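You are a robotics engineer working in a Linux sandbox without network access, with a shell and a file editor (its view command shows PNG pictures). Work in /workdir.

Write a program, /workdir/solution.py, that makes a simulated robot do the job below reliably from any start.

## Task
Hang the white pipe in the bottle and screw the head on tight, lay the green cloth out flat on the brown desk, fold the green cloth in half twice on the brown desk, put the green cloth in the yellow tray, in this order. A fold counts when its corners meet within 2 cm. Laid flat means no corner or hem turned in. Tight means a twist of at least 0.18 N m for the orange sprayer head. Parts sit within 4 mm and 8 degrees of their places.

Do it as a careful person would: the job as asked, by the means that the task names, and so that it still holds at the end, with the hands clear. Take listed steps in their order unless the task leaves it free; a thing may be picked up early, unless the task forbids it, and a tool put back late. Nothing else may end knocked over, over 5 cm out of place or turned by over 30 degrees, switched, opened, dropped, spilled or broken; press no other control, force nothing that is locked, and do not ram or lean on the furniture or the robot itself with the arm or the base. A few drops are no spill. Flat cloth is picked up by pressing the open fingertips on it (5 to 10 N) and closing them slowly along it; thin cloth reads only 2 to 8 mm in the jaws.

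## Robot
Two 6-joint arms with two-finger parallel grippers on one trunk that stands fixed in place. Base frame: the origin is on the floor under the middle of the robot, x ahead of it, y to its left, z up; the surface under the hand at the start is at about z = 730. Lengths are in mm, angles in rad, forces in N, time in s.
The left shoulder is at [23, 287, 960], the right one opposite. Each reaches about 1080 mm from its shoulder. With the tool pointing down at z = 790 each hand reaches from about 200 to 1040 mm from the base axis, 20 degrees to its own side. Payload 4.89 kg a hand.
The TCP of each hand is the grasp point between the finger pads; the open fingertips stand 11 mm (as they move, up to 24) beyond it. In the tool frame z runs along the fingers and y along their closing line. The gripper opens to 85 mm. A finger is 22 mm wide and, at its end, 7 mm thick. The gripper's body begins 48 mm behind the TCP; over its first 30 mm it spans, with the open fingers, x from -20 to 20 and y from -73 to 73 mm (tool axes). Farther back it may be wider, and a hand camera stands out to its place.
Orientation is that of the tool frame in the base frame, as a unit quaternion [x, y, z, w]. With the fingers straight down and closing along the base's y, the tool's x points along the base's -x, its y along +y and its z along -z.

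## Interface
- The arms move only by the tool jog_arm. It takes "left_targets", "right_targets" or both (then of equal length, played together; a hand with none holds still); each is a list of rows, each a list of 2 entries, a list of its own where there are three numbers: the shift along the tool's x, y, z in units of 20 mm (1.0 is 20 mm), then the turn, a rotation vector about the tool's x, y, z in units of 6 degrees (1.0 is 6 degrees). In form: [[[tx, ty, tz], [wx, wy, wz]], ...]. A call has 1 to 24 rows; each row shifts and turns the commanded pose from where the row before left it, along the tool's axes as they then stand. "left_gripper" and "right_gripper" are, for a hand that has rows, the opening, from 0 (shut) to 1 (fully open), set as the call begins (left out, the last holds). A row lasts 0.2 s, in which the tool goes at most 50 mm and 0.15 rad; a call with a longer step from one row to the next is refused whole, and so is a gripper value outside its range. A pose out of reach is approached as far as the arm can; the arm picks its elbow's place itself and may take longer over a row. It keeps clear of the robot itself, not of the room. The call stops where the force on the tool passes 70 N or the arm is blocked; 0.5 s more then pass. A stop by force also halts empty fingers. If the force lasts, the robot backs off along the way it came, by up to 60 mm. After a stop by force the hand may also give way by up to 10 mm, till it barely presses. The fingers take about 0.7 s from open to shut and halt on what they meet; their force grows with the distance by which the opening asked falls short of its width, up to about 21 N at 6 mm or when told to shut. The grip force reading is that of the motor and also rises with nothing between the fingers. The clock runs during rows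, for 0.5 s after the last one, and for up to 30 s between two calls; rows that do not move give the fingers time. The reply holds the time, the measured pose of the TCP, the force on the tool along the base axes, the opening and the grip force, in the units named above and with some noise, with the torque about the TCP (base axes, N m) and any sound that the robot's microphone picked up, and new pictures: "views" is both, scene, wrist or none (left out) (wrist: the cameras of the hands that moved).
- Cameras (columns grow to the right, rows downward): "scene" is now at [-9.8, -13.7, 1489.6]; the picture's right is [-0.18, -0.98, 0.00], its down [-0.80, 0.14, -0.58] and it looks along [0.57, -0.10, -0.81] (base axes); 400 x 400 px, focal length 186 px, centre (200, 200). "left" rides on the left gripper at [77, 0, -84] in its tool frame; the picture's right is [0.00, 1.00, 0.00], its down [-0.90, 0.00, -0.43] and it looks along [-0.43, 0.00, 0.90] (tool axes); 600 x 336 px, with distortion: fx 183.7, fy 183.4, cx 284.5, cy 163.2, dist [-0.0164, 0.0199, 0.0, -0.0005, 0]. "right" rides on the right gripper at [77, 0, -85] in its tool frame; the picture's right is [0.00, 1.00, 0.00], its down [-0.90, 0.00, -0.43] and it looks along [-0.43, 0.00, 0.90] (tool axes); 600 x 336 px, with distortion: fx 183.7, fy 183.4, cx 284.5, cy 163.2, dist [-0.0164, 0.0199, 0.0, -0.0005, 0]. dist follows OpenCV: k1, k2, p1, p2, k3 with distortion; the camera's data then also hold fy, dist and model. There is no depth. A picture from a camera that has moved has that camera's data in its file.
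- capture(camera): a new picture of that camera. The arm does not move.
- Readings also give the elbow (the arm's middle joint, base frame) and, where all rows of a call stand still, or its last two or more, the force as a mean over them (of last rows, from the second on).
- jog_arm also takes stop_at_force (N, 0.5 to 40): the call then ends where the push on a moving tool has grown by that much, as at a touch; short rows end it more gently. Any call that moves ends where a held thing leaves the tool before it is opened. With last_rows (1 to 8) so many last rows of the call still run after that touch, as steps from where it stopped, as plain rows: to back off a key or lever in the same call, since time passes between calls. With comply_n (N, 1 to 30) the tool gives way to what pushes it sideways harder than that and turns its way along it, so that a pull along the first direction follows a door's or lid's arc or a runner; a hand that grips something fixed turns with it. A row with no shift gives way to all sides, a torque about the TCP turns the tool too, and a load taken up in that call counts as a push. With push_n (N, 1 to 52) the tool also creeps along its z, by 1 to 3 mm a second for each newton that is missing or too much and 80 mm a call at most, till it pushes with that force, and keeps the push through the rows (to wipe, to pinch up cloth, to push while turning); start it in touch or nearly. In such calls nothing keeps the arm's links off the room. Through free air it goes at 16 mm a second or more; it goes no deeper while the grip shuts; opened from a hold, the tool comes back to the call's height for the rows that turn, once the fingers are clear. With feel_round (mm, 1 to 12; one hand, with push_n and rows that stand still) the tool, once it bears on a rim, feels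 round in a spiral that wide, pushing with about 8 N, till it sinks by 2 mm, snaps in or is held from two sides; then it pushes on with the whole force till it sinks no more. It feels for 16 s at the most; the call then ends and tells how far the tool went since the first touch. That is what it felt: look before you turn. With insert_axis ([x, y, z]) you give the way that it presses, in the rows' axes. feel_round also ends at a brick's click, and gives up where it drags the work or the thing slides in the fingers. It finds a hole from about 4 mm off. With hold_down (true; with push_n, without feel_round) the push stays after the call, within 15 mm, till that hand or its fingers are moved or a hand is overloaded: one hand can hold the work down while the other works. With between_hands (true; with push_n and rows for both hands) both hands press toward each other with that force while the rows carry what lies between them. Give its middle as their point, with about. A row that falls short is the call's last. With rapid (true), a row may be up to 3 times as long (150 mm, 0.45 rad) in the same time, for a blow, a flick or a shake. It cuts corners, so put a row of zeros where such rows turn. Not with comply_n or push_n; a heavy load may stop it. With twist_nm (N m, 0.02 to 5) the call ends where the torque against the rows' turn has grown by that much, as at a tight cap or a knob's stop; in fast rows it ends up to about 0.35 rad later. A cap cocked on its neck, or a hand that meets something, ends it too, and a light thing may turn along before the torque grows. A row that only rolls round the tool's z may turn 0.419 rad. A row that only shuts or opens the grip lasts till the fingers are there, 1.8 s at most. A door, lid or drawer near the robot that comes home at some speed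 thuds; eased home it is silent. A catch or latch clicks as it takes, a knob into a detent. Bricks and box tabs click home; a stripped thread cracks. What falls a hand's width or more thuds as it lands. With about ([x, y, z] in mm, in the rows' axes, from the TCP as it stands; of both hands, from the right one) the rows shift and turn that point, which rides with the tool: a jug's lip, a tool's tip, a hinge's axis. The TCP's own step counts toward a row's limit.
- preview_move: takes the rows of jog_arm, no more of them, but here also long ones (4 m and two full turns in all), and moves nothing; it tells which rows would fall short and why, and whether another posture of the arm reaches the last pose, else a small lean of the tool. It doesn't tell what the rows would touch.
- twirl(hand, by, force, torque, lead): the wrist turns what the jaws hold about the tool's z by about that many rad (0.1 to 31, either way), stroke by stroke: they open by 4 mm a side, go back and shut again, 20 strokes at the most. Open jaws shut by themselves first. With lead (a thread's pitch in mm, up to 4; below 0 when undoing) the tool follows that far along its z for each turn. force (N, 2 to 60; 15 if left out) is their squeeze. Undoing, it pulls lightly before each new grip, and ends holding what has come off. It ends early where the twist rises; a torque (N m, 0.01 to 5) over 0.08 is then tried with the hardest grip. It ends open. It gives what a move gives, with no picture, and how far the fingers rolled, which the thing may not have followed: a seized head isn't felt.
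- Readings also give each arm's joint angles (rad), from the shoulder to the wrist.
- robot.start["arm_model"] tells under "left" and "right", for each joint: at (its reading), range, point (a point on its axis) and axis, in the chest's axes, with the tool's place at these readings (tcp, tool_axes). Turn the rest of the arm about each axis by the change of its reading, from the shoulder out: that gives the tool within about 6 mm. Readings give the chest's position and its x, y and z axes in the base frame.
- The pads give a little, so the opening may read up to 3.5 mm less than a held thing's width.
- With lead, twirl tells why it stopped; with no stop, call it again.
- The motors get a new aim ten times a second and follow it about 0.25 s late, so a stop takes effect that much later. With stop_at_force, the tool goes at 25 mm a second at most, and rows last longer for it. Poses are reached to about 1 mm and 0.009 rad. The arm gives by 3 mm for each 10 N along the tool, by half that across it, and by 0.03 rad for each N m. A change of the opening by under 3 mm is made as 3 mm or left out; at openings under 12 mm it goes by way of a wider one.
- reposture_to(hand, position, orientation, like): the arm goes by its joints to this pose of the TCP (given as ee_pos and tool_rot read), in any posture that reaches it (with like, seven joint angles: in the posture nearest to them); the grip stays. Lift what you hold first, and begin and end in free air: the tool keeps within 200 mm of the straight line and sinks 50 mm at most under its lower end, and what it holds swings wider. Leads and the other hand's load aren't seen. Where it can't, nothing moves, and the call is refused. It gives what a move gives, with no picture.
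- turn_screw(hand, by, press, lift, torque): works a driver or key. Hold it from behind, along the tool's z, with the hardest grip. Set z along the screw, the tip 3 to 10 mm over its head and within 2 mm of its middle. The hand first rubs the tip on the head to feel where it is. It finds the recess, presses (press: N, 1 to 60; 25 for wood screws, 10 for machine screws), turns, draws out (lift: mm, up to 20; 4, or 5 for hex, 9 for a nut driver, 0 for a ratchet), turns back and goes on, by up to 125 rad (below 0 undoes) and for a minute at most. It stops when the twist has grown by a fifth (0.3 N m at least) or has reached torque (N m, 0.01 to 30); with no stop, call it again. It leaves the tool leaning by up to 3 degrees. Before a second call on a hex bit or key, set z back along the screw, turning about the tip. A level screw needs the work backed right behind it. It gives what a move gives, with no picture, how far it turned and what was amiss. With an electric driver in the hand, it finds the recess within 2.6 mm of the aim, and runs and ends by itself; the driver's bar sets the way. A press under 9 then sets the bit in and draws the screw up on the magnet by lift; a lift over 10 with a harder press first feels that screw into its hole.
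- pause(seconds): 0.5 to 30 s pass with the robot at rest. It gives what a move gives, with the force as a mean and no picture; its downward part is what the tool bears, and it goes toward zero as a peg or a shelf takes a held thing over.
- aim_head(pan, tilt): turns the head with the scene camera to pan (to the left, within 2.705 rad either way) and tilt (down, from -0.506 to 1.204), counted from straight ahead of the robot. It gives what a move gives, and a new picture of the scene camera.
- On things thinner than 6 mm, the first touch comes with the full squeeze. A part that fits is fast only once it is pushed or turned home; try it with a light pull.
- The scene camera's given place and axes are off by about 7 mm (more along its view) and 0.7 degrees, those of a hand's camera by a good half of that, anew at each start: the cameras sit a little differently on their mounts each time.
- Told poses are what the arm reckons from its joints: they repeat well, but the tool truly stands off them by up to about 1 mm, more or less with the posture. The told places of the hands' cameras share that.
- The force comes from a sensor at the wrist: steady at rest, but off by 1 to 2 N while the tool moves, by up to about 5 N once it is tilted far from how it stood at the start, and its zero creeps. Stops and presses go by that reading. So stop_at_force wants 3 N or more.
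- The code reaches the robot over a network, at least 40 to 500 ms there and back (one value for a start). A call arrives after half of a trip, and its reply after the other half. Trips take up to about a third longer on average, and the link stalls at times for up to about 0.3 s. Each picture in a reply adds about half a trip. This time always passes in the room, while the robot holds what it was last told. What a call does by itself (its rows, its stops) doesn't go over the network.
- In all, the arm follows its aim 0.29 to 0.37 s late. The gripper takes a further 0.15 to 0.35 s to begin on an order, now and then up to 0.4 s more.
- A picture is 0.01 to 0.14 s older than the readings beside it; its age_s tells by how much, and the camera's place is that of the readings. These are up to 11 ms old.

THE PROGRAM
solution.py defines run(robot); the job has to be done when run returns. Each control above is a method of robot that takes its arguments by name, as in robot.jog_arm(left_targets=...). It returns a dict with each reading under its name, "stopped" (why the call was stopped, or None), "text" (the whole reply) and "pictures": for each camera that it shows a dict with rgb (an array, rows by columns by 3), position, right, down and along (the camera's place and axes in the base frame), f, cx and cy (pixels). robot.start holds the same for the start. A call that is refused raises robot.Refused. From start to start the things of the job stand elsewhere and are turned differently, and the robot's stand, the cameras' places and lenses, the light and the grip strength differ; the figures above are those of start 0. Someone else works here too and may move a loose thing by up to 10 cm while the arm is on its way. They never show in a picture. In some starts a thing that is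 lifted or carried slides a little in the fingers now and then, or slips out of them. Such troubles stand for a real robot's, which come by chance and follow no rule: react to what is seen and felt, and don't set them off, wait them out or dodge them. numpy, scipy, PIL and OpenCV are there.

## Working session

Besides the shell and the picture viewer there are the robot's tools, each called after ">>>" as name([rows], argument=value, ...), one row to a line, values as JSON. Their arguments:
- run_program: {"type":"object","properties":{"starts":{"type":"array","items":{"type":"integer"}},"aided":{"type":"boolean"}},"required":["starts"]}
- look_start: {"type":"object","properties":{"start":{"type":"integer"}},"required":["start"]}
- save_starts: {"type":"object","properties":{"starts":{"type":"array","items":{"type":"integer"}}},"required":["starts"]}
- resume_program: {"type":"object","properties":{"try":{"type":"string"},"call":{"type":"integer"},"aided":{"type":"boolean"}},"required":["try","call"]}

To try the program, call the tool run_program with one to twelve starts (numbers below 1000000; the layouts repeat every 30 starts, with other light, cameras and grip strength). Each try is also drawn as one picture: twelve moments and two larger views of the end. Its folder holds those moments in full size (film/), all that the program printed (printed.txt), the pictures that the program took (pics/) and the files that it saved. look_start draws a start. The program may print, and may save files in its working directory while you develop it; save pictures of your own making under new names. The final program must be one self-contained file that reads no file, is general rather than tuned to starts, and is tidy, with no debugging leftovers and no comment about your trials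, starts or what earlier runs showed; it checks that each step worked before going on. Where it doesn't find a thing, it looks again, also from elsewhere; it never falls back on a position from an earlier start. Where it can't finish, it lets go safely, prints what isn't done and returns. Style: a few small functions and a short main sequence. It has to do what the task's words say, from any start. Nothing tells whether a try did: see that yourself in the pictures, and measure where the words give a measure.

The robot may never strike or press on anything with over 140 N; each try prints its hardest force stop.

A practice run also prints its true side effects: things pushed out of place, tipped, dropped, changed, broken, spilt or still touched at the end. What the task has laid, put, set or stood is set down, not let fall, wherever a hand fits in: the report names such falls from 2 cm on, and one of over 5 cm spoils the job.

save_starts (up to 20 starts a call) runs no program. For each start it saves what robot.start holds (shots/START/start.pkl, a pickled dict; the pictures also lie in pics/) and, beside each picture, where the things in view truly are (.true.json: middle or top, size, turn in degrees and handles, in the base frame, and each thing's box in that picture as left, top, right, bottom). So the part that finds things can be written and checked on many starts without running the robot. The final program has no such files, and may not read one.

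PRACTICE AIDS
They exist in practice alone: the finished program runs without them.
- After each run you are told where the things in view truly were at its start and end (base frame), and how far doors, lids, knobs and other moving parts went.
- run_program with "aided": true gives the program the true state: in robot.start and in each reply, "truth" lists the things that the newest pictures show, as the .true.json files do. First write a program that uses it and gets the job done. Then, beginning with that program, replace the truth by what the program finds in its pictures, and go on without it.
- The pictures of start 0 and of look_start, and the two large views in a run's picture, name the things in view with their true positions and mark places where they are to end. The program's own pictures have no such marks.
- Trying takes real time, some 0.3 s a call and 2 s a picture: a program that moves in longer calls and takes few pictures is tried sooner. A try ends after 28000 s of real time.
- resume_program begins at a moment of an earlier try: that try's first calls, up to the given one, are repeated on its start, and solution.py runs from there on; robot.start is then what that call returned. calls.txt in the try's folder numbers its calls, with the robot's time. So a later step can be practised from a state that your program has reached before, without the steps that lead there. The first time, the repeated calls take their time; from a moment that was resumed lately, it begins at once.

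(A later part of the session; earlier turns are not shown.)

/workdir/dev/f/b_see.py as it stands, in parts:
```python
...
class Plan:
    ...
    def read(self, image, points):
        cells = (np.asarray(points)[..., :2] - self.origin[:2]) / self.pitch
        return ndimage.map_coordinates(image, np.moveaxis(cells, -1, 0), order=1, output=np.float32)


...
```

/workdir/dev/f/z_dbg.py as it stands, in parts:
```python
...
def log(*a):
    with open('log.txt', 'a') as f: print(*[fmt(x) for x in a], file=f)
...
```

```bash
cd /workdir/dev; cat f/b_see.py; cat f/c_bottle.py
```

```text
# ---- Seeing

class View:
    """A picture and the geometry of its camera."""

    def __init__(self, picture, shift=0.0):
        self.rgb = np.asarray(picture["rgb"])
        self.eye = np.array(picture["position"], float) + shift
        self.axes = np.array([picture["right"], picture["down"], picture["along"]], float)
        self.focal = np.array([picture["f"], picture.get("fy", picture["f"])])
        self.centre = np.array([picture["cx"], picture["cy"]])
        self.lens = np.array(picture.get("dist", np.zeros(5)), float)
        self.clear = np.ones(self.rgb.shape[:2], np.float32)

    def pixels(self, points):
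        c = (np.asarray(points, float) - self.eye) @ self.axes.T
        depth = np.maximum(c[..., 2], 1e-3)
        x, y = c[..., 0] / depth, c[..., 1] / depth
        k1, k2, p1, p2, k3 = self.lens
        r2 = np.minimum(x * x + y * y, 5.0)
        gain = 1 + r2 * (k1 + r2 * (k2 + r2 * k3))
        x, y = x * gain + 2 * p1 * x * y + p2 * (r2 + 2 * x * x), y * gain + p1 * (r2 + 2 * y * y) + 2 * p2 * x * y
        return np.stack([x, y], -1) * self.focal + self.centre

    def hide(self, points):
        cv2.fillConvexPoly(self.clear, cv2.convexHull(self.pixels(points).astype(np.int32)), 0)

    def sample(self, points, image):
        uv = np.clip(self.pixels(points), -1e4, 1e4).astype(np.float32)
        return cv2.remap(image, uv[..., 0], uv[..., 1], cv2.INTER_LINEAR)


class Plan:
    """A level square of the room as a view shows it from above; rows run along x, columns along y."""

    def __init__(self, view, centre, half, z, pitch):
        self.origin, self.pitch = at(centre, z) - [half, half, 0], pitch
        n = int(2 * half / pitch) + 1
        self.points = self.place(np.indices((n, n)).transpose(1, 2, 0))
        self.rgb = view.sample(self.points, view.rgb).astype(np.float32)
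        self.seen = view.sample(self.points, view.clear) > 0.99

    def place(self, cells):
        cells = np.asarray(cells, float)
        return self.origin + np.concatenate([cells, 0 * cells[..., :1]], -1) * self.pitch

    def read(self, image, points):
        cells = (np.asarray(points)[..., :2] - self.origin[:2]) / self.pitch
        return ndimage.map_coordinates(image, np.moveaxis(cells, -1, 0), order=1, output=np.float32)


def smooth(image, sigma):
    return cv2.GaussianBlur(np.asarray(image, np.float32), (0, 0), sigma)


def closed(mask, radius):
    disc = cv2.getStructuringElement(cv2.MORPH_ELLIPSE, (2 * radius + 1,) * 2)
    return cv2.morphologyEx(mask.astype(np.uint8), cv2.MORPH_CLOSE, disc)


def biggest(mask):
    labels, _ = ndimage.label(mask)
    return labels == 1 + np.argmax(np.bincount(labels.ravel(), minlength=2)[1:])


def tint(rgb, a, b):
    """How much one colour channel outweighs another."""
    rgb = np.asarray(rgb, np.float32) + 12
    return np.log(rgb[..., a] / rgb[..., b])


def climb(score, start, steps, rounds):
    """The parameters near `start` with the best score; `score` rates many rows of parameters at once."""
    best, steps = np.array(start, float), np.array(steps, float)
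    for _ in range(rounds):
        trials = best + lattice(*[np.arange(-3, 4)] * len(best)) * steps
        scores = score(trials)
        best, steps = trials[np.argmax(scores)], steps / 2.5
    return best, float(scores.max())


def placed(shape, poses):
    """The flat points of `shape` moved by each of the poses (x, y, angle)."""
    c, s = np.cos(poses[:, 2:3]), np.sin(poses[:, 2:3])
    u, v = np.transpose(shape)
    return np.stack([poses[:, :1] + c * u - s * v, poses[:, 1:2] + s * u + c * v], -1)


def gripper_parts(opening):
    """Corner points of both fingers and the palm (tool frame)."""
    y, tip = opening / 2, FINGERTIP - 14 * (opening / 85) ** 3
    outline = (y - 2, tip), (y + 11, tip), (y + 40, tip - 52), (80, -62), (y - 4, -45)
    finger = np.array([[x, a, z] for x in (-14, 14) for a, z in outline])
    return finger, finger * [1, -1, 1], lattice([-38, 38], [-45, 45], [-55, -70])


def pad_outline(margin):
    """Points along the edges of both open finger pads, `margin` outside them (tool frame)."""
    x, y, z = 11 + margin, 42.5 - margin, 7.5 + margin
    edges = [([x, 44, z], [x, 47.5, z]), ([9, y, z], [-9, y, z]), ([-x, y, 5], [-x, y, -19])]
    half = np.vstack([np.linspace(a, b, 10) for a, b in edges])
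    return np.vstack([half, half * [1, -1, 1]])


def camera_error(view, p, R):
    """How far a hand's camera sits off its told place (tool frame), from where the open fingers show."""
    light = np.log(smooth(view.rgb.mean(2), 0.6) + 8)

    def contrast(shifts, margin=0.7, cap=2.0):
        outer, inner = (view.sample(p + (pad_outline(m) - shifts[:, None]) @ R.T, light) for m in (margin, -margin))
        return np.minimum(outer - inner, cap).mean(1)

    trials = lattice(np.arange(-11, 12), np.arange(-11, 12), np.arange(-18, 19, 1.5))
    return climb(contrast, trials[np.argmax(contrast(trials, 1.2, 0.5))], [0.5, 0.5, 0.8], 4)[0]


# ---- Finding the tray and the parts

FLOOR, RIM, NECK = DESK + 4, DESK + 53, DESK + 154
TRAY = (270.0, 226.0)
Thing = namedtuple("Thing", "fit place heading")


def blobs(plan, image, size, count):
    """The places where an image is brightest against its surroundings."""
    image = smooth(image, size) - smooth(image, 3 * size)
    cells = np.argwhere((image == ndimage.maximum_filter(image, 7)) & plan.seen)
    return plan.place(cells[np.argsort(-image[tuple(cells.T)])[:count]])


def match(plan, image, seeds, edges, step):
    """Fits edges (u0, v0, u1, v1) and their mirror images, each brighter by `step` on its left, round a seed."""
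    ends = np.array(edges + [(u1, -v1, u0, -v0) for u0, v0, u1, v1 in edges], float).reshape(-1, 2, 2)
    points = np.vstack([np.linspace(a, b, 8) for a, b in ends])
    left = np.repeat([unit(b - a)[::-1] * [-1, 1] for a, b in ends], 8, 0)

    def contrasts(poses, gaps=(2.5, -5), cap=step):
        inner, outer = (plan.read(image, placed(points + gap * left, poses)) for gap in gaps)
        return np.clip((inner - outer) / cap, -1, 1).reshape(len(poses), len(ends), 8).mean(2)

    def fit(poses):
        each = contrasts(poses)
        return (each.mean(1) + each.min(1)) / 2

    trials = [lattice([x], [y], np.arange(0, 2 * np.pi, 0.025)) for x, y, _ in seeds]
    starts = np.array([poses[np.argmax(contrasts(poses).mean(1))] for poses in trials])
    starts = starts[np.argsort(-contrasts(starts).mean(1))[:8]]
    pose, best = max((climb(fit, start, [2, 2, 0.03], 2) for start in starts), key=lambda result: result[1])
    pose, _ = climb(lambda poses: contrasts(poses, (2, -2), 9 * step).mean(1), pose, [1, 1, 0.015], 3)
    return Thing(best, at(pose, DESK), pose[2])


def yellow_patch(plan):
    return plan.points[biggest(closed((smooth(tint(plan.rgb, 0, 2), 0.7) > 0.8) & plan.seen, 3))]


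def find_tray(view, around):
    """The tray's middle and the way along its longer side."""
    plan = Plan(view, around, 340, RIM, 2.0)
    patch = yellow_patch(plan)
    if len(patch) < 500:
        return Thing(0, at(around, DESK), 0)
    seeds = at(cv2.minAreaRect(patch[:, :2].astype(np.float32))[0], DESK) + lattice(*[np.arange(-36, 37, 6)] * 2, [0])
    u, v = np.array(TRAY) / 2
    edges = [(-u, v - 15, -u, 15 - v), (15 - u, -v, u - 15, -v), (u, 15 - v, u, v - 15)]
    return match(plan, np.clip(smooth(tint(plan.rgb, 0, 2), 0.7), 0.5, 1.1), seeds, edges, 0.2)


def find_pipe(view, around):
    """The pipe's flange and the way from there to its short end."""
    plan = Plan(view, around, 260, FLOOR + 10, 1.0)
    pale = smooth(tint(plan.rgb, 2, 0) + 0.5 * np.log(plan.rgb[..., 2] + 12), 0.8)
    edges = [(-135, -2.5, -80, -2.5), (-75, -2.5, -20, -2.5), (-7, -9, 2, -9), (6, -6, 12, -6), (15.5, -4, 15.5, 0)]
    fit, place, heading = match(plan, pale, blobs(plan, pale, 5, 60), edges, 0.8)
    parallax = 8 * (view.eye - place) @ way(heading) / (view.eye[2] - plan.origin[2])
    return Thing(fit, place + parallax * way(heading), heading)


def find_head(view, around):
    """The axis of the head's collar and the way its nozzle points."""
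    plan = Plan(view, around, 230, FLOOR + 60, 1.0)
    r, g, b = np.moveaxis(smooth(plan.rgb, 0.7) + 10, -1, 0)
    red = np.clip((r - g - 0.48 * (r - b)) / r / 0.15, 0, 1)
    white = np.clip(1 - (g - b) / r / 0.5, 0, 1) * (1 - red) - red
    edges = [(-58, -9, -36, -9), (-32, -9, -12, -9), (-7, -4, -7, 0), (3, -6.5, -3, -6.5)]
    nozzle = match(plan, white, blobs(plan, red, 4, 10), edges, 0.5)
    return nozzle._replace(place=nozzle.place - 42 * way(nozzle.heading))


def find_bottle(view, around):
    """The bottle's axis, from the pale ring under its neck."""
    plan = Plan(view, around, 230, NECK - 30, 1.0)
    light = np.log(smooth(plan.rgb[..., 2], 0.7) + 12)
    grey = np.clip(1 - abs(smooth(tint(plan.rgb, 0, 2), 1)) / 0.5, 0, 1) * plan.seen
    circle = np.array([way(a)[:2] for a in np.arange(0, 2 * np.pi, np.pi / 16)])

    def ring(places, inner=14.5, outer=19.5, cap=0.3):
        pale, dark, plain = (plan.read(image, places[:, None, :2] + radius * circle)
                             for image, radius in ((light, inner), (light, outer), (grey, inner)))
        return np.minimum((pale - dark) / cap, np.minimum(3 * plain, 1)).mean(1)

    trials = plan.points[::2, ::2].reshape(-1, 3)
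    start = trials[np.argmax(ring(trials))]
    place, _ = climb(lambda places: ring(places, 15.5, 18.5, 0.6), start[:2], [0.8, 0.8], 2)
    return Thing(ring(start[None])[0], at(place, DESK), 0)


def pipe_direction(view, p, R, top, down):
    """The way that the held pipe points (tool frame), from a view of its side; None if it does not show."""
    pale = smooth(tint(view.rgb, 2, 0) + np.log(view.rgb[..., 2] + 12.0), 0.6)
    poses = lattice(np.arange(-7, 7.5), [0], np.arctan2(down[2], down[0]) + np.arange(-0.5, 0.5, 0.008))
    poses[:, :2] = top[::2] + poses[:, :1] * [down[2], -down[0]]
    tube, left, right = (view.sample(p + placed(lattice(np.arange(40, 150, 4), [v]), poses) @ R.T[::2], pale)
                         for v in (0, 6, -6))
    ridge = np.clip(abs(2 * tube - left - right) - abs(left - right), 0, 0.3).mean(1)
    angle = poses[np.argmax(ridge), 2]
    log('! pd%d/%.1f' % (ridge.max() * 100, np.degrees(wrap(angle - np.arctan2(down[2], down[0])))))  #dbg
    return np.array([np.cos(angle), 0, np.sin(angle)]) if ridge.max() > 0.12 else None


# ---- Finding the cloth

SIDES = (276.0, 314.0)
Corner = namedtuple("Corner", "fit place sides")
Box = namedtuple("Box", "middle ahead left depth width")


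def find_edge(view, around):
    """The y where the brown of the desk ends on the left; None if that does not show."""
    plan = Plan(view, around, 200, DESK, 1.0)
    brown = smooth(tint(plan.rgb, 0, 2), 1.5)
    step = (np.clip(brown[:, :-6] - brown[:, 6:], -0.3, 0.3) * (plan.seen[:, :-6] & plan.seen[:, 6:])).mean(0)
    return plan.origin[1] + 3 + np.argmax(step) if step.max() > 0.04 else None


class Cloth:
    """The cloth as one view shows it: the desk points that it covers, and those of its corners that lie open."""

    def __init__(self, view, around):
        self.plan = plan = Plan(view, around, 330, DESK + 2, 2.0)
        rgb = smooth(plan.rgb, 0.5) + 4
        green, blue = np.log(rgb[..., 1] / rgb[..., 0]), np.log(rgb[..., 2] / rgb[..., 0])
        plain = plan.seen & (green < np.median(green[plan.seen]))
        green, blue = green - np.median(green[plain]), blue - np.median(blue[plain])
        green = (green - 0.6 * np.maximum(smooth(blue, 1), 0)) * plan.seen
        strong = smooth(green, 1.5) > 0.15
        if strong.sum() < 150:
            raise Trouble("lost sight of the cloth")
        self.green = green / np.percentile(green[strong], 80)
        self.mask = self.outline()
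        self.points = plan.place(np.argwhere(self.mask))
        self.middle = self.points.mean(0)
        self.area = len(self.points) * plan.pitch ** 2
        self.hull = cv2.convexHull(self.points[:, :2].astype(np.float32))

    def outline(self):
        """The green patches near the largest one, and the pale band between them."""
        labels, n = ndimage.label(closed(smooth(self.green, 0.7) > 0.3, 3))
        weight = ndimage.sum(self.green > 0.6, labels, np.arange(1, n + 1))
        near = np.unique(labels[ndimage.distance_transform_edt(labels != 1 + np.argmax(weight)) < 42])
        return closed(np.isin(labels, [k for k in near if k and weight[k - 1] > 15]), 36)

    def corner_fit(self, poses, mirror):
        """How well the plaid fits a corner at each pose, the angle being that of the short side."""
        inside = lattice(np.arange(2, 48, 3.0), np.arange(2, 50, 3.0))
        rim = np.array([p for a in range(-8, 45, 6) for b in (-5, -11) for p in ((a, b), (b, a))])
        u, v = inside.T
        plaid = 0.7 * np.cos(2 * np.pi * (u - 15.5) / 16.3) * (u > 6) - np.cos(2 * np.pi * (v - 1.5) / 13.5)
        cloth, desk = (self.plan.read(self.green, placed(s * [1, mirror], poses)) for s in (inside, rim))
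        cloth -= cloth.mean(1, keepdims=True)
        likeness = cloth @ unit(plaid - plaid.mean()) / (np.linalg.norm(cloth, axis=1) + 1e-6)
        return likeness - 2 * np.maximum(desk - 0.1, 0).mean(1)

    def corners(self):
        """The open corners, best first, each with the ways along its short and its long side."""
        found = []
        edge = max(cv2.findContours(self.mask, cv2.RETR_EXTERNAL, cv2.CHAIN_APPROX_NONE)[0], key=len)
        for point in self.plan.place(cv2.approxPolyDP(edge, 4, True)[:, 0, ::-1]):
            near = self.points[np.linalg.norm(self.points - point, axis=1) < 35]
            for mirror in (1, -1) if len(near) <= 420 else ():
                angle = bearing(near.mean(0) - point) - mirror * np.pi / 4
                trials = [*point[:2], angle] + lattice(*[np.arange(-12, 13, 3)] * 2, np.arange(-0.5, 0.55, 0.125))
                start = trials[np.argmax(self.corner_fit(trials, mirror))]
                pose, fit = climb(lambda poses: self.corner_fit(poses, mirror), start, [0.8, 0.8, 0.03], 1)
                corner = Corner(fit, at(pose, DESK), (way(pose[2]), way(pose[2] + mirror * np.pi / 2)))
                beside = corner.place + 15 * corner.sides[0] - 25 * corner.sides[1]
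                if fit > 0.3 and cv2.pointPolygonTest(self.hull, tuple(beside[:2].tolist()), False) <= 0:
                    found.append(corner)
        found.sort(key=lambda corner: -corner.fit)
        return [c for k, c in enumerate(found) if all(dist(c.place, better.place) > 35 for better in found[:k])]

    def tip(self, direction):
        """The outermost point of the cloth in a direction, and the way from there into the cloth."""
        reach = self.points @ direction
        tip = self.points[reach > reach.max() - 2].mean(0)
        return tip, unit(self.points[np.linalg.norm(self.points - tip, axis=1) < 45].mean(0) - tip)

    def corner_towards(self, direction):
        return self.tip(unit(direction))[0] + 6 * unit(direction)

    def box(self):
        """The smallest rectangle round the cloth."""
        centre, (depth, width), degrees = cv2.minAreaRect(self.hull)
        ahead = way(np.radians(degrees))
        if abs(ahead[0]) < abs(ahead[1]):
            ahead, depth, width = normal(ahead), width, depth
        ahead = ahead * np.sign(ahead[0])
        return Box(at(centre, DESK), ahead, normal(ahead), depth, width)

    def gap(self):
        """How far the cloth stays from a corner of its box, at worst."""
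        return max(np.linalg.norm(self.points[:, :2] - p, axis=1).min() for p in cv2.boxPoints(cv2.minAreaRect(self.hull)))


# ---- The tray

ABOVE = NECK + 100
STUB, BODY, LIP, BOTTLE = 10.8, 18.0, 14.5, 53.0


def fly(rig, p, R, grip=None):
    """Takes the right hand to a pose over the tray without touching the bottle."""
    if rig.place("right")[2] < ABOVE - 5:
        rig.go("right", at(rig.place("right"), ABOVE))
    rig.travel({"right": [(at(p, max(p[2], ABOVE)), R), (p, R)]}, grip=grip)
    rig.go("right", p, R)


def sightings(rig, find, around, least):
    """Whatever `find` makes out near a point, from one viewpoint after another."""
    for offset in 2 * [(-40, 0), (-150, 70), (50, -70), (40, 130), (-130, -70), (110, 30)]:
        eye = at(np.clip(around[:2] + offset, [300, -320], [720, 300]), DESK + 360)
        fly(rig, *camera_pose(eye, np.pi, 0.25), grip=85)
        thing = find(rig.look("right"), around)
        tell(rig, find, thing)  #dbg
        if thing.fit > least:
            yield thing
    raise Trouble("could not get at the " + find.__name__.split("_")[1])


class Tray:
    """The tray, the bottle's neck in it, and the place where the tray belongs."""

    def __init__(self, rig):
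        ahead = at(640 * X, DESK)
        patch = yellow_patch(Plan(View(rig.robot.start["pictures"]["scene"]), ahead, 560, RIM, 5.0))
        _, self.place, self.heading = next(sightings(rig, find_tray, patch.mean(0) if len(patch) else ahead, 0.5))
        self.neck = next(sightings(rig, find_bottle, self.place, 0.75)).place
        self.rig, self.home = rig, self.place

    def look(self, slid=0.0):
        """Finds the tray anew; where someone else has moved it to is where it belongs."""
        _, place, heading = next(sightings(self.rig, find_tray, self.place + slid, 0.5))
        if np.linalg.norm(slid) < 10 and dist(place, self.place) > 35:
            self.home = self.home + place - self.place
        spin = wrap(2 * (heading - self.heading)) / 2
        self.neck = place + turn(UP * spin) @ (self.neck - self.place)
        self.place, self.heading = place, heading

    def rim_grasp(self, by):
        """A place to take the rim that is clear of the bottle and in easy reach all the way."""
        def ease(grasp):
            p, R = grasp
            parts = np.array([[0, 40, -60], [0, -40, -60], [60, 0, -85]]) @ R.T
            clearance = min(dist(at(p + part, DESK), self.neck) for part in parts)
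            in_reach = all(reachable("right", q, R) and q[1] > -450 for q in (p, p + by))
            return min(clearance, 150) + 0.2 * p[1] - 0.1 * p[0] + 999 * in_reach

        sides = [(way(self.heading + k * np.pi / 2), TRAY[k % 2] / 2 - 5) for k in range(4)]
        return max(((at(self.place + half * out + s * normal(out), RIM + 7), tool_down(bearing(out) + side))
                    for out, half in sides for s in (-40, 0, 40) for side in (np.pi / 2, -np.pi / 2)), key=ease)

    def slide(self, goal=None):
        """Slides the tray by its rim to a goal, or back to where it belongs."""
        rig = self.rig
        for _ in range(6):
            by = at(self.home if goal is None else goal, DESK) - self.place
            if np.linalg.norm(by) < 20:
                return
            p, R = self.rim_grasp(by)
            fly(rig, p + 45 * UP, R, 44)
            if rig.go("right", p, R, step=8, stop_at_force=5) and abs(rig.grip("right", 0, 3) - LIP) < 4:
                rig.go("right", p + by, R, step=10)
            log('! rim', rig.width('right'), by[:2].round())  #dbg
            slid = at(rig.place("right") - p, 0)
            rig.let_go(["right"], 40)
            self.look(slid)
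        raise Trouble("the tray would not slide")


# ---- The bottle

POINTING = -2.9


def holds(rig, width):
    return abs(rig.width("right") - width) < 2.5


def look_down(rig, neck, R):
    """The bottle as the right camera sees it from straight above its last known place."""
    fly(rig, at(neck - R @ CAMERA_AT, ABOVE), R)
    bottle = find_bottle(rig.look("right"), neck)  #dbg
    tell(rig, find_bottle, bottle); return bottle  #dbg
    return find_bottle(rig.look("right"), neck)


def find_neck(rig, neck):
    """The bottle's axis, as the mean of looks from two opposite sides."""
    seen = []
    for heading in 4 * [1.0, 1.0 + np.pi]:
        bottle = look_down(rig, neck, tool_down(heading))
        seen = seen[-1:] + [bottle.place] if bottle.fit > 0.75 and dist(bottle.place, neck) < 15 else []
        if len(seen) == 2 and dist(*seen) < 10:
            return np.mean(seen, 0)
        neck = bottle.place if bottle.fit > 0.6 else neck
    raise Trouble("lost sight of the bottle")


def check_neck(rig, neck, R):
    """The bottle's axis, found anew if it has been moved."""
    return neck if dist(look_down(rig, neck, R).place, neck) < 6 else find_neck(rig, neck)


def pipe_grasp(pipe):
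    out = way(pipe.heading)
    R = tool_down(pipe.heading, 0.2 * out)
    p = at(pipe.place + 15.6 * out - 13 * R[:, 2], FLOOR + 27.5)
    return p, rolled("right", p, R, -2.95, 2.95)


def head_grasp(head):
    p = at(head.place, FLOOR + 57)
    return p, min((tool_down(head.heading + a) for a in (0, np.pi)), key=lambda R: abs(posture("right", p, R).roll))


def pick(rig, find, least, grasp, width, around):
    """Picks up the pipe or the head; tells how it lay and where the hand took it."""
    for thing in sightings(rig, find, around, least):
        p, R = grasp(thing)
        fly(rig, p - 80 * R[:, 2], R, 60)
        close = find(rig.look("right"), thing.place)
        tell(rig, find, close)  #dbg
        unmoved = dist(close.place, thing.place) < 9 and abs(wrap(close.heading - thing.heading)) < 0.2
        if not (unmoved if close.fit > least - 0.1 else thing.fit > 0.9):
            continue
        rig.settle("right", p - 40 * R[:, 2], R, width + 20)
        rig.go("right", p, R, step=5, stop_at_force=4)
        if dist(rig.place("right"), p) < 5 and abs(rig.grip("right", 0, 3) - width) < 2.5:
            rig.go("right", at(p, ABOVE), step=30)
            if holds(rig, width):
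                return thing, p, R
        log('! missed', rig.width('right'))  #dbg
        rig.grip("right", width + 20)


def put_back(rig, p, R, width):
    """Sets what the hand may still hold down where it was taken."""
    if rig.width("right") > 3:
        fly(rig, p + 40 * UP, R)
        rig.go("right", p, R, step=4, stop_at_force=4)
        rig.grip("right", width + 20)


def stand_up(rig, neck, top, down):
    """Holds the pipe upright over the neck, as the left camera confirms; tells the hand's rotation, or None."""
    leaning = tool_down(POINTING, -1.3 * way(POINTING))
    rig.go("right", at(neck, NECK + 190), tool_down(POINTING))
    for _ in range(3):
        R = turn(np.cross(leaning @ down, -UP)) @ leaning
        rig.settle("right", at(neck, NECK + 172) - R @ top, R)
        view = rig.look_from("left", at(neck + 280 * Y, 1150), np.pi / 2, 0.95)
        seen = pipe_direction(view, *rig.pose("right"), top, down)
        if seen is None or dist(seen, down) < 0.022:
            break
        down = seen
    rig.park("left")
    return None if seen is None else R


def lower_pipe(rig, neck, top, R):
    """Lowers the pipe into the bottle and lets go if its flange comes to rest on the neck; tells whether it did."""
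    seated = (rig.go("right", at(neck, NECK + 42) - R @ top, R, step=5, stop_at_force=3)
              and not rig.go("right", at(neck, NECK + 6) - R @ top, R, step=2, stop_at_force=4)
              and (rig.place("right") + R @ top)[2] < NECK + 27)
    log('! seat', (rig.place("right") + R @ top)[2] - NECK, seated)  #dbg
    if seated:
        rig.grip("right", 35)
    rig.go("right", at(rig.place("right"), NECK + (100 if seated else 190)), step=15)
    return seated


def hang_pipe(rig, tray):
    for _ in range(5):
        tray.neck = find_neck(rig, tray.neck)
        pipe, p, R = pick(rig, find_pipe, 0.72, pipe_grasp, STUB, tray.place)
        top = R.T @ (at(pipe.place + 12 * way(pipe.heading), FLOOR + 12.5) - p) * [1, 0, 1]
        down = unit(R.T @ (-way(pipe.heading) - 0.07 * UP) * [1, 0, 1])
        tray.neck = check_neck(rig, tray.neck, tool_down(POINTING))
        upright = stand_up(rig, tray.neck, top, down) if holds(rig, STUB) else None
        if upright is not None and lower_pipe(rig, tray.neck, top, upright):
            return
        put_back(rig, p, R, STUB)
    raise Trouble("the pipe would not go into the bottle")


def hold_bottle(rig, neck):
    toward = way(bearing(neck - BASE["left"]) - 0.15)
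    R = tool_down(bearing(-toward), -toward)
    p = at(neck, FLOOR + 84) - 8 * R[:, 2]
    rig.go("left", p - 130 * R[:, 2] + 40 * UP, R, grip=85)
    rig.settle("left", p - 70 * R[:, 2], R)
    rig.go("left", p, R, step=8, stop_at_force=6)
    return abs(rig.grip("left", 0, 3) - BOTTLE) < 4


def leave_bottle(rig):
    if rig.place("left")[2] < ABOVE:
        rig.grip("left", 85)
        rig.withdraw("left", 120)
        rig.park("left")


def head_height(rig):
    return rig.place("right")[2] - NECK


def set_head_on(rig, neck, R):
    """Lowers the held head onto the neck and steadies the bottle; tells whether the head reached the thread."""
    rig.settle("right", at(neck, NECK + 88), R)
    touched = not rig.go("right", at(neck, NECK + 42), R, step=4, stop_at_force=5)
    log('! touch', head_height(rig))  #dbg
    if not (touched and holds(rig, BODY) and head_height(rig) < 65 and hold_bottle(rig, neck)):
        return False
    for _ in range(3):
        if head_height(rig) < 55.7:
            return head_height(rig) > 47
        sank = not rig.jog({"right": [STILL] * 3}, push_n=12, feel_round=5)
        log('! felt', head_height(rig), sank)  #dbg
        rig.go("right", at(neck, rig.place("right")[2] - 1))
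        if sank:
            return head_height(rig) < 57
    return False


def twist(rig, angle, **options):
    n = int(np.ceil(angle / 0.2))
    return rig.jog({"right": [[[0, 0, 0], [0, 0, np.degrees(angle / n) / 6]]] * n + [STILL] * 2}, push_n=8, **options)


def regrip(rig):
    """Takes the head again half a turn back."""
    rig.shift(["right"], 2 * UP)
    rig.grip("right", 50)
    p, R = rig.pose("right")
    rig.travel({"right": [(p + 40 * UP, R @ turn(-UP * a)) for a in (0, np.pi / 2, np.pi)]})
    rig.settle("right", at(p, NECK + 68), R @ turn(-UP * np.pi))
    rig.go("right", at(p, NECK + 49), step=5, stop_at_force=5)
    rig.grip("right", 0, 3)


def tighten(rig):
    """Turns the head until the twist rises, then in small steps until it is firm; tells whether it got there."""
    rig.jog({"right": [STILL] * 3}, push_n=12)
    idle, careful = rig.now["right_torque"][2], 0
    for _ in range(45):
        room = 2.92 - posture("right", *rig.pose("right")).roll
        if room < 0.1:
            regrip(rig)
        elif careful:
            twist(rig, 0.04)
            careful -= 1
            log('! T', rig.now["right_torque"][2] - idle)  #dbg
            if rig.now["right_torque"][2] - idle > 0.3:
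                return True
        elif not twist(rig, min(room, 4.2), twist_nm=0.15):
            careful = 10
    return False


def head_top(rig, neck):
    """How high the head's top stands over the neck, by touch."""
    rig.go("right", at(neck, NECK + 90), grip=0)
    rig.go("right", at(neck, NECK + 60), step=3, stop_at_force=4)
    height = head_height(rig) - FINGERTIP
    rig.go("right", at(neck, ABOVE))
    log('! top', height)  #dbg
    return height


def screw_head(rig, tray):
    for _ in range(6):
        tray.neck = find_neck(rig, tray.neck)
        _, p, R = pick(rig, find_head, 0.62, head_grasp, BODY, tray.place)
        wound = rolled("right", at(tray.neck, ABOVE), tool_down(np.pi), -2.85, -2.85)
        tray.neck = check_neck(rig, tray.neck, wound)
        if set_head_on(rig, tray.neck, wound):
            break
        rig.go("right", at(rig.place("right"), ABOVE + 10))
        leave_bottle(rig)
        put_back(rig, p, R, BODY)
    else:
        raise Trouble("the head would not go onto the neck")
    tight = tighten(rig)
    neck = at(rig.place("right"), DESK)
    rig.shift(["right"], 2 * UP)
    rig.let_go(["right"])
    down = head_top(rig, neck) < 51
    leave_bottle(rig)
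    tray.look()
    tray.neck = neck
    if not (tight and down):
        raise Trouble("the head did not come tight")
```

```bash
cd /workdir/dev; ls /workdir; ls /workdir/tries 2>/dev/null | tail -5; cat t_tip2.py; cat t_ear4.py; cat s.py; python3 s.py 058 c 250 252 254 255 | cut -c1-900
```

```text
__pycache__
dev
pics
runs
shots
solution.py
start0
tmp
exec(open('/workdir/dev/flib.py').read())
import re
ims = []
for run, s in [a.split('/') for a in sys.argv[1:]]:
    L = open(f'/workdir/runs/{run}_start{s}/log.txt').read().split('pinch<')[0]
    ns = [int(n) for n in re.findall(r'#(\d+) capture left survey<find_cloth', L)][-1:] + [int(n) for n in re.findall(r'#(\d+) capture left survey<take_tip', L)]
    drags = [json.loads(x) for x in re.findall(r'touch_down<drag<take_tip \{.stop_at_force.: 4\} l (\[.*?\])', L)]
    row = []
    for j, n in enumerate(ns):
        v, p, R, T, d = load(f'/workdir/runs/{run}_start{s}/c{n:03d}.pkl'); K = np.array(T['green cloth']['own_corners'], float)
        if j == 0: c = at(K[3], DESK) + [0, -20, 0]
        P = Plan(v, c, 120, DESK + 2, 1.); im = P.rgb[::-1, ::-1]; im = np.ascontiguousarray(np.clip(im * 115 / np.median(im), 0, 255).astype(np.uint8))
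        px = lambda q: (int(120 - (q[1] - c[1])), int(120 - (q[0] - c[0])))
        for i, k in enumerate(K): cv2.circle(im, px(k), 2, (255, 0, 0), -1); cv2.putText(im, '%d z%d' % (i, k[2] - DESK), px(k), 0, .35, (255, 255, 0))
        if j < len(drags): cv2.circle(im, px(drags[j]), 8, (0, 0, 255), 1)
        cv2.putText(im, '%s/%d' % (s, n), (2, 10), 0, .4, (255, 255, 255)); row.append(im)
    ims += row + [np.zeros((241, 241, 3))] * (3 - len(row))
tile(ims, 6)
exec(open('/workdir/dev/flib.py').read())
ims = []
for run, s in [a.split('/') for a in sys.argv[1:]]:
    L = open(f'/workdir/runs/{run}_start{s}/log.txt').read().split('! |')[0]
    import re
    ns = [int(n) for n in re.findall(r'#(\d+) capture \w+ inspect', L)][-4:]
    for pair in (ns[:2], ns[2:]):
        row = {}
        for n in pair:
            v, p, R, T, d = load(f'/workdir/runs/{run}_start{s}/c{n:03d}.pkl'); K = np.array(T['green cloth']['own_corners'], float); m = K.mean(0)
            for i, k in enumerate(K):
                if dist(k[:2], p[:2]) < 210:
                    e = unit(at(m - k, 0)); a, b = turn(UP * np.pi / 4) @ e, turn(-UP * np.pi / 4) @ e
                    g = lattice(np.arange(-35, 60, .55), np.arange(-35, 60, .55)).reshape(173, 173, 2)
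                    im = v.sample(at(k, DESK + 2) + g[..., :1] * a + g[..., 1:] * b, v.rgb).astype(np.float32)
                    im = np.ascontiguousarray(np.clip(im * 115 / np.median(im), 0, 255).astype(np.uint8)); cv2.circle(im, (63, 63), 2, (255, 0, 0), -1)
                    cv2.putText(im, '%s c%d z%d d%d' % (s, i, k[2] - DESK, dist(k[:2], K[(i + 2) % 4][:2])), (2, 10), 0, .4, (255, 255, 255)); row[i] = im
        ims += [row.get(i, np.zeros((173, 173, 3))) for i in range(4)]
tile(ims, 8)
#!/usr/bin/env python3
"""s.py run [b|c|a] [starts]: the '!' lines per start (b: bottle part, c: cloth part, f: from the flat cloth on)"""
import sys,glob,re
mode = sys.argv[2] if len(sys.argv) > 2 else 'a'
for r in sorted(glob.glob(f'/workdir/runs/{sys.argv[1]}_start*'), key=lambda r: int(r.split('start')[1])):
    if len(sys.argv) > 3 and r.split('start')[1] not in sys.argv[3].split(','): continue
    out=[]; n=''
    for l in open(r+'/log.txt'):
        if l.startswith('#'): n=l.split()[0]
        if 'left the tool' in l: out.append('SLIP'+n)
        if 'out of reach' in l or 'short' in l: out.append('REACH'+n)
        if 'blocked' in l or 'its limit' in l: out.append('HIT'+n)
        if 'would meet' in l: out.append('MEET'+n)
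        if 'thud' in l: out.append('THUD'+n)
        if l.startswith('!'):
            t=l[1:].strip()
            out.append(t+n if t.split()[0] in ('|','AGAIN','TROUBLE','missed','/') else t)
    s=' '.join(out).replace('.00','')
    if mode=='b': s=re.split(r' /[# ]',s)[0]
    if mode=='c': s=re.split(r' /[# ]',s)[-1] if re.search(r' /[# ]',s) else ''
    if mode=='f': s=' '.join(re.findall(r'\|.*?(?:AGAIN.*?#\d+|$)',s))
    print(r.split('start')[1]+':',s)
250: 122 edge 1 unclean unclean p4.3 B1 p2.4 S294 B1 p2.4 S301 hem B1 p2.4 S276 [209x312 g84 a51] o56 [209x312 g84 a51] o56 p9.6 p2.9 S280 [224x307 g86 a55] o59 [224x307 g86 a55] o59 p3.6 REACH#231 MEET#231 p10.8 REACH#236 MEET#236 S187 [282x274 g42 a81] o87 [282x274 g42 a81] o87 p2.4 p2.9 S242 [286x283 g43 a83] o87 [286x283 g43 a83] o87 unclean unclean p2.9 hk1/8 hem p2.4 S284 B1 p2.4 S236 [274x308 g28 a92] o96 [276x309 g22 a92] o96 fits 41 84 82 68 sides 283 283 285 297 true 262 266 277 301 362 419 z 1 1 1 23 p2.9 p2.4 S280 [268x307 g27 a86] o92 [276x310 g21 a93] o98 fits 57 58 85 57 sides 265 280 290 296 true 256 264 286 287 359 413 z 1 6 1 24 fits 69 71 84 73 sides 280 281 294 297 true 258 269 288 300 373 416 z 1 2 1 21 |#371 p3.1,2.9 S268 F0 3/30 F1 3/29 [138x308 g16] over20 14/-21 -1/3 err -6,7 -2,2 s 14/-21 -1/3 > 24/-9 -3/5 w2.4 bite23 arc max39 14/-6/2 11/-3/1 -6/0/29 -19/10/13 
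```

```bash
cd /workdir/dev; cat hist.py; python3 hist.py 058 | cut -c1-420; ls /workdir/runs | sed 's/_.*//' | sort | uniq -c | tail -22 | tr '\n' ' '
```

```text
#!/usr/bin/env python3
"""hist.py run [starts]: which own corner each pinch took, and the diagonals at each flat survey"""
import sys,glob,re,json,numpy as np
for r in sorted(glob.glob(f'/workdir/runs/{sys.argv[1]}_start*'), key=lambda r: int(r.split('start')[1])):
    s=r.split('start')[1]
    if len(sys.argv)>2 and s not in sys.argv[2].split(','): continue
    K=None; out=[]; pend=[]; K0=None
    for l in open(r+'/log.txt'):
        m=re.search(r'cloth (\[\[.*?\]\]) ([\d.]+)',l)
        if m and l.strip().startswith('='): K=np.array(json.loads(m.group(1)),float)
        if l.startswith('#') and ' pinch<' in l and 'push_n' in l and K is not None and 'fold_l' not in l:
            for h,p in re.findall(r' ([lr]) (\[[^\]]*\]) F',l):
                p=np.array(json.loads(p)); k=np.argmin(np.linalg.norm(K[:,:2]-p[:2],axis=1)); pend.append('%s%d(%d)'%(h,k,np.linalg.norm(K[k,:2]-p[:2])))
        if l.startswith('! p') and not l.startswith('! pd') and pend: out.append(''.join(pend)+':'+l[3:].strip()); pend=[]
        if l.startswith('! S'): out.append('S')
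        if l.startswith('! [') and '] o' in l:
            t=l[2:].strip()
            if int(t.split(' o')[-1] or 0)>=93: out.append('{%s d%d/%d z%s}'%(t.split()[1],np.linalg.norm((K[0]-K[2])[:2]),np.linalg.norm((K[1]-K[3])[:2]),','.join(str(int(z-730)) for z in K[:,2])))
        if l.startswith('! |'): out.append('FOLD')
        if l.startswith('! brush'): out.append('brush')
    print(s,' '.join(out)); print()
246 l3(22):2.3 r1(72):2.7 S r0(27):2.3 S {g34 d409/367 z1,14,1,1} l2(23):2.3 r1(17):1.5 S {g25 d419/389 z1,5,1,13} {g14 d420/399 z1,7,1,13} FOLD S l1(79):3.4 l1(70):3.0 r2(33):1.9 S l0(32):4.2 r3(43):11.8 S l1(62):3.4 r2(31):10.3 S l0(92):2.7 l3(73):4.6 l3(24):2.3 l3(26):1.9 l3(36):3.0 l3(47):3.0 l3(52):4.6 r0(79):4.2 S

247 l3(23):2.3 r1(57):2.9 S r0(25):3.2 S {g12 d388/395 z24,4,1,2} {g12 d404/410 z14,4,1,1} FOLD S

248 l3(26):2.7 r1(70):2.4 S r0(25):2.4 S {g20 d408/384 z4,23,3,2} {g20 d410/390 z3,23,3,1} l2(30):2.7 r1(5):2.0 S {g21 d412/398 z1,8,9,1} {g14 d415/408 z2,9,9,1} FOLD S

249 l3(26):2.8 r1(56):2.4 S r1(52):3.2 S r0(4):2.4 S {g10 d404/395 z1,14,1,1} {g10 d415/406 z1,13,1,1} FOLD S l1(61):2.0 l0(65):4.8 r2(39):4.3 S l1(30):3.6 l1(25):4.1 l1(13):3.6 l1(43):9.9 l1(48):6.0 l1(50):3.2 l1(42):3.2 l1(48):3.2 l1(39):4.1

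250 l3(29):4.3 r1(69):2.4 S r0(83):2.4 S r1(41):2.4 S l3(24):9.6 r1(26):2.9 S l3(13):3.6 r2(26):10.8 S l0(22):2.4 r1(15):2.9 S l3(22):2.9 r1(71):2.4 S r0(23):2.4 S {g28 d418/345 z1,23,1,1} {g22 d419/361 z1,23,1,1} l2(27):2.9 r1(17):2.4 S {g21 d413/358 z1,24,6,1} FOLD S l3(52):2.4 l1(60):3.6 r3(50):2.9 S l0(26):3.6 r3(30):8.8 S l0(25):11.5 r2(63):4.0 S r2(59):3.1 S r3(68):2.4 S r2(52):4.0 S l0(26):2.9 r2(47):5.2 S r2(

251 l3(23):2.9 r1(71):2.4 S r0(26):2.4 S {g16 d402/406 z9,7,3,1} {g18 d406/412 z8,7,3,1} l2(25):2.4 r1(19):2.9 S {g17 d413/404 z5,3,2,1} {g14 d415/408 z5,2,1,1} FOLD S

252 l3(23):3.6 r1(25):4.0 S r1(34):4.0 S l3(22):3.6 r1(44):3.6 S r0(24):2.7 S l2(22):11.1 r1(32):3.1 S r1(23):2.1 S l3(7):2.3 r0(25):3.1 S {g24 d412/368 z7,12,1,1} {g24 d415/374 z9,11,1,1} l2(23):3.1 r1(24):1.7 S l3(5):2.3 r0(23):2.3 S {g21 d408/366 z24,3,5,14} {g25 d415/373 z16,3,6,11} FOLD S

253 l3(25):2.4 r1(52):2.4 S r1(66):2.4 S r2(24):2.7 S {g13 d410/411 z1,3,1,1} {g10 d415/418 z1,3,1,1} FOLD S

254 l3(15):10.8 r1(69):2.5 S r0(24):2.5 S {g20 d405/385 z10,4,2,1} l2(24):3.2 r1(26):2.5 S {g15 d415/386 z1,5,8,1} {g15 d418/392 z3,5,6,1} FOLD S

255 l3(36):11.9 r1(45):4.9 S r1(23):2.4 S l3(33):3.2 r0(36):11.6 S l2(28):2.4 r1(28):2.7 S {g17 d410/399 z1,1,6,11} {g13 d413/405 z1,4,2,11} FOLD S l1(79):2.4 l1(59):4.1 r0(41):4.1 S l2(38):3.2 r3(19):2.4 S l1(26):2.4 r0(25):2.4 S l2(22):2.4 r3(19):1.9 S l1(26):4.3 r0(78):2.7 S r2(21):2.4 S l0(27):9.2 r2(70):2.7 S r1(19):3.2 S {g31 d417/355 z5,14,1,1} l0(23):2.4 r1(12):1.9 S l0(27):2.7 r1(44):2.7 S l3(26):3.2 r2(24):

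256 l3(25):2.4 r1(69):2.4 S r0(24):2.4 S {g18 d404/404 z1,4,2,2} {g15 d410/414 z1,4,2,2} FOLD S

257 l3(25):2.7 r1(69):3.1 S r0(21):2.3 S l2(25):2.7 r1(18):2.7 S {g18 d405/392 z10,15,10,1} {g12 d412/398 z9,15,7,1} FOLD S l1(71):3.5 l2(14):2.3 r3(68):2.7 S r2(21):2.3 S {g21 d400/368 z19,16,1,1} l0(21):2.3 r3(24):2.3 S {g30 d398/352 z18,15,3,1} {g25 d411/358 z14,15,3,1} l1(15):2.3 r2(24):2.3 S {g27 d409/362 z1,10,19,16} {g25 d412/366 z1,9,18,15} l0(24):2.7 r3(30):2.3 S {g24 d417/368 z1,4,9,7} l1(22):2.7 r3(78):10.

     12 037      12 038      10 039      12 040       8 041      12 042      10 043       1 044       1 045       1 046       1 047       1 048      12 049      12 050      12 051       1 052       1 053       1 054       1 055       1 056       1 057      12 058 
```

```bash
cd /workdir/dev; python3 t_ear4.py 058/248 058/250 058/252 058/254 058/257 058/255; cat flib.py
```

```text
import pickle, glob, copy, sys, os, json
for _f in 'a_rig b_see c_bottle d_cloth e_main z_dbg'.split(): exec(compile(open(f'/workdir/dev/f/{_f}.py').read(), _f, 'exec'))
np.set_printoptions(precision=1, suppress=True, linewidth=170)
log = lambda *a: print(*[fmt(x) for x in a])
def load(f):
    d = pickle.load(open(f, 'rb')); h = d['cam']
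    p, R = np.array(d['now'][h + '_ee_pos']), Rot.from_quat(d['now'][h + '_tool_rot']).as_matrix()
    v = View(d['pic'], R @ d['shift'])
    for part in gripper_parts(d['now'][h + '_width']): v.hide(p + part @ R.T)
    return v, p, R, d['truth'], d
def tile(ims, cols, out='/workdir/tmp/m.png'):
    ims = [np.clip(i if i.ndim == 3 else np.dstack([i] * 3), 0, 255).astype(np.uint8) for i in ims]
    H, W = max(i.shape[0] for i in ims), max(i.shape[1] for i in ims); M = np.zeros((H * ((len(ims) + cols - 1) // cols), W * cols, 3), np.uint8)
    for k, im in enumerate(ims): M[k // cols * H:k // cols * H + im.shape[0], k % cols * W:k % cols * W + im.shape[1]] = im
    cv2.imwrite(out, M[..., ::-1])
def start_truth(s):
    T = {}
    for f in sorted(glob.glob(f'/workdir/shots/{s}/pics/*.true.json')):
        j = json.load(open(f)); T.update({x['name']: x for x in (j if isinstance(j, list) else j['things'])})
    return T
```

View /workdir/tmp/m.png

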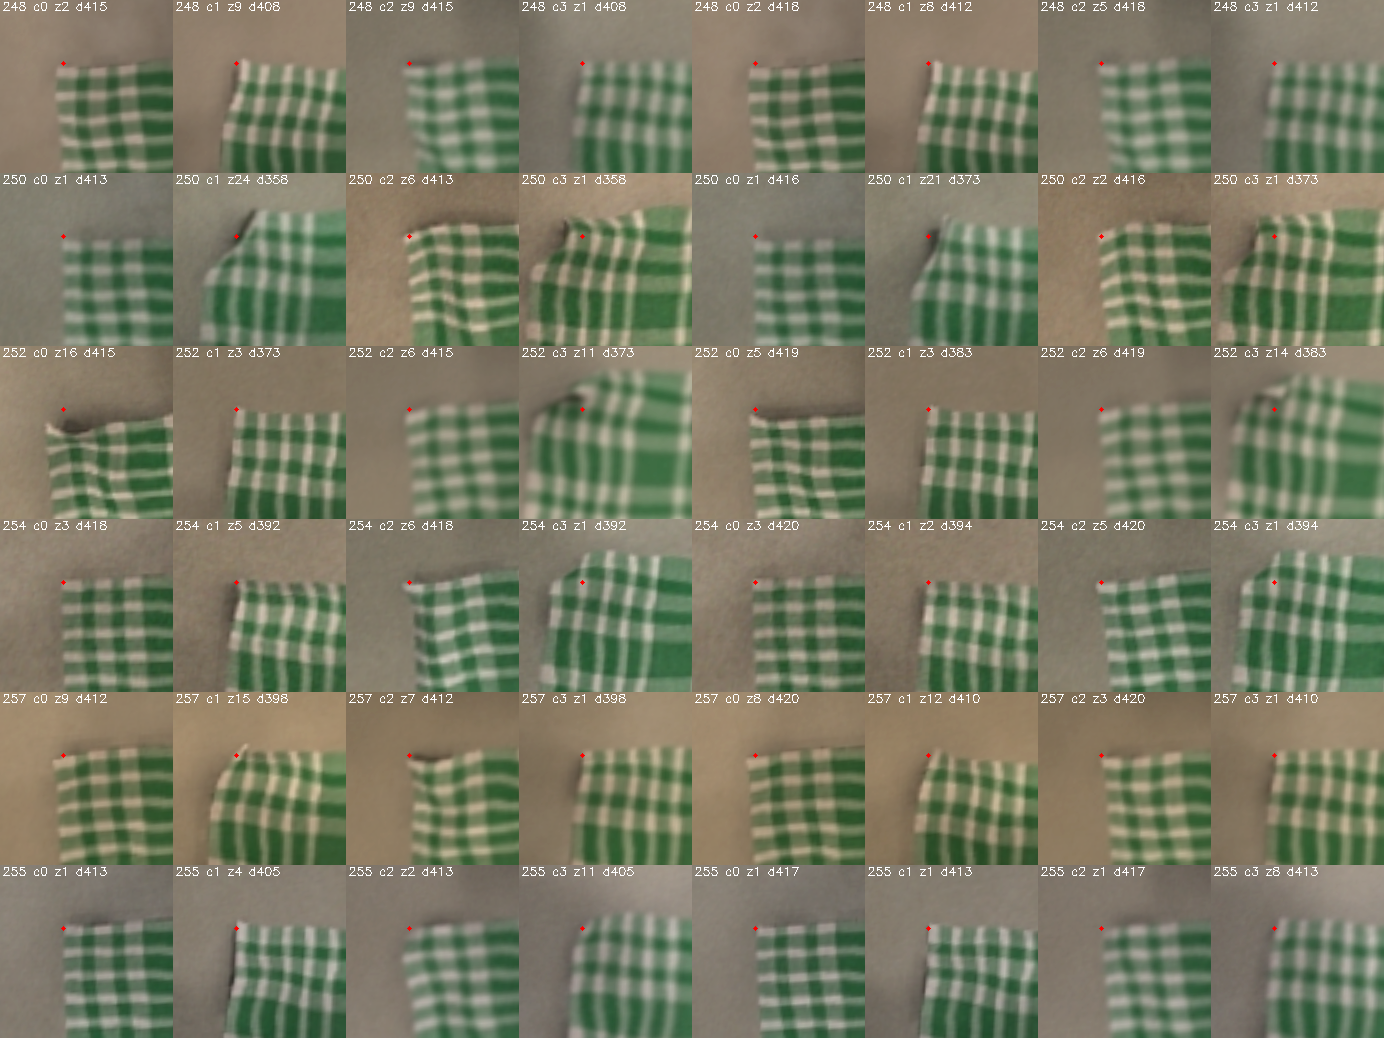

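```bash
cd /workdir/dev; cat > st1.py <<'E'
import sys,glob,re,json,numpy as np
rows=[]
for run in sys.argv[1:]:
  for r in sorted(glob.glob(f'/workdir/runs/{run}_start*'), key=lambda r: int(r.split('start')[1])):
    s=int(r.split('start')[1]); L=open(r+'/log.txt').read().split('! AGAIN')[0]
    if 'take_tip' not in L: continue
    bang=[l[2:].strip() for l in L.split('\n') if l.startswith('! ')]
    i=next(k for k,b in enumerate(bang) if b in('clean','unclean'))
    j=next(k for k in range(i,len(bang)) if bang[k].startswith('p'))
    first=''.join(b[0] for b in bang[i:j])+' '+bang[j]
    pre=L.split('! |')[0]
    nS=len(re.findall(r'! S\d',pre)); bigp=sum(float(x)>7 for x in re.findall(r'! p([\d.]+)\n',pre))
    m=re.findall(r'cloth (\[\[.*?\]\]) ([\d.]+)',pre); K=np.array(json.loads(m[-1][0]),float); K0=np.array(json.loads(m[0][0]),float)
    F1=re.search(r'! F1 (\S+)',L); T=re.search(r'! T max(\d+)',L); P=re.search(r'! P max(\d+)',L)
    rows.append((s%30,'%2d %s/%d %-10s S%d big%d d%d/%d z%s  F1 %s P %s T %s   z0 %s'%(s%30,run,s,first,nS,bigp,np.linalg.norm((K[0]-K[2])[:2]),np.linalg.norm((K[1]-K[3])[:2]),','.join(str(int(z-730)) for z in K[:,2]),F1 and F1.group(1),P and P.group(1),T and T.group(1),','.join(str(int(z-730)) for z in K0[:,2]))))
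for r in sorted(rows): print(r[1])
E
python3 st1.py 040 041 042 043 049 050 051 058
```

```text
Traceback (most recent call last):
  File "/workdir/dev/st1.py", line 8, in <module>
    i=next(k for k,b in enumerate(bang) if b in('clean','unclean'))
StopIteration
```

```bash
cd /workdir/dev; sed -i "s/    i=next(k for k,b in enumerate(bang) if b in('clean','unclean'))/    i=next((k for k,b in enumerate(bang) if b in('clean','unclean')),None)\n    if i is None: continue/" st1.py; python3 st1.py 036 037 038 039 040 041 042 043 049 050 051 058
```

```text
Traceback (most recent call last):
  File "/workdir/dev/st1.py", line 10, in <module>
    j=next(k for k in range(i,len(bang)) if bang[k].startswith('p'))
StopIteration
```

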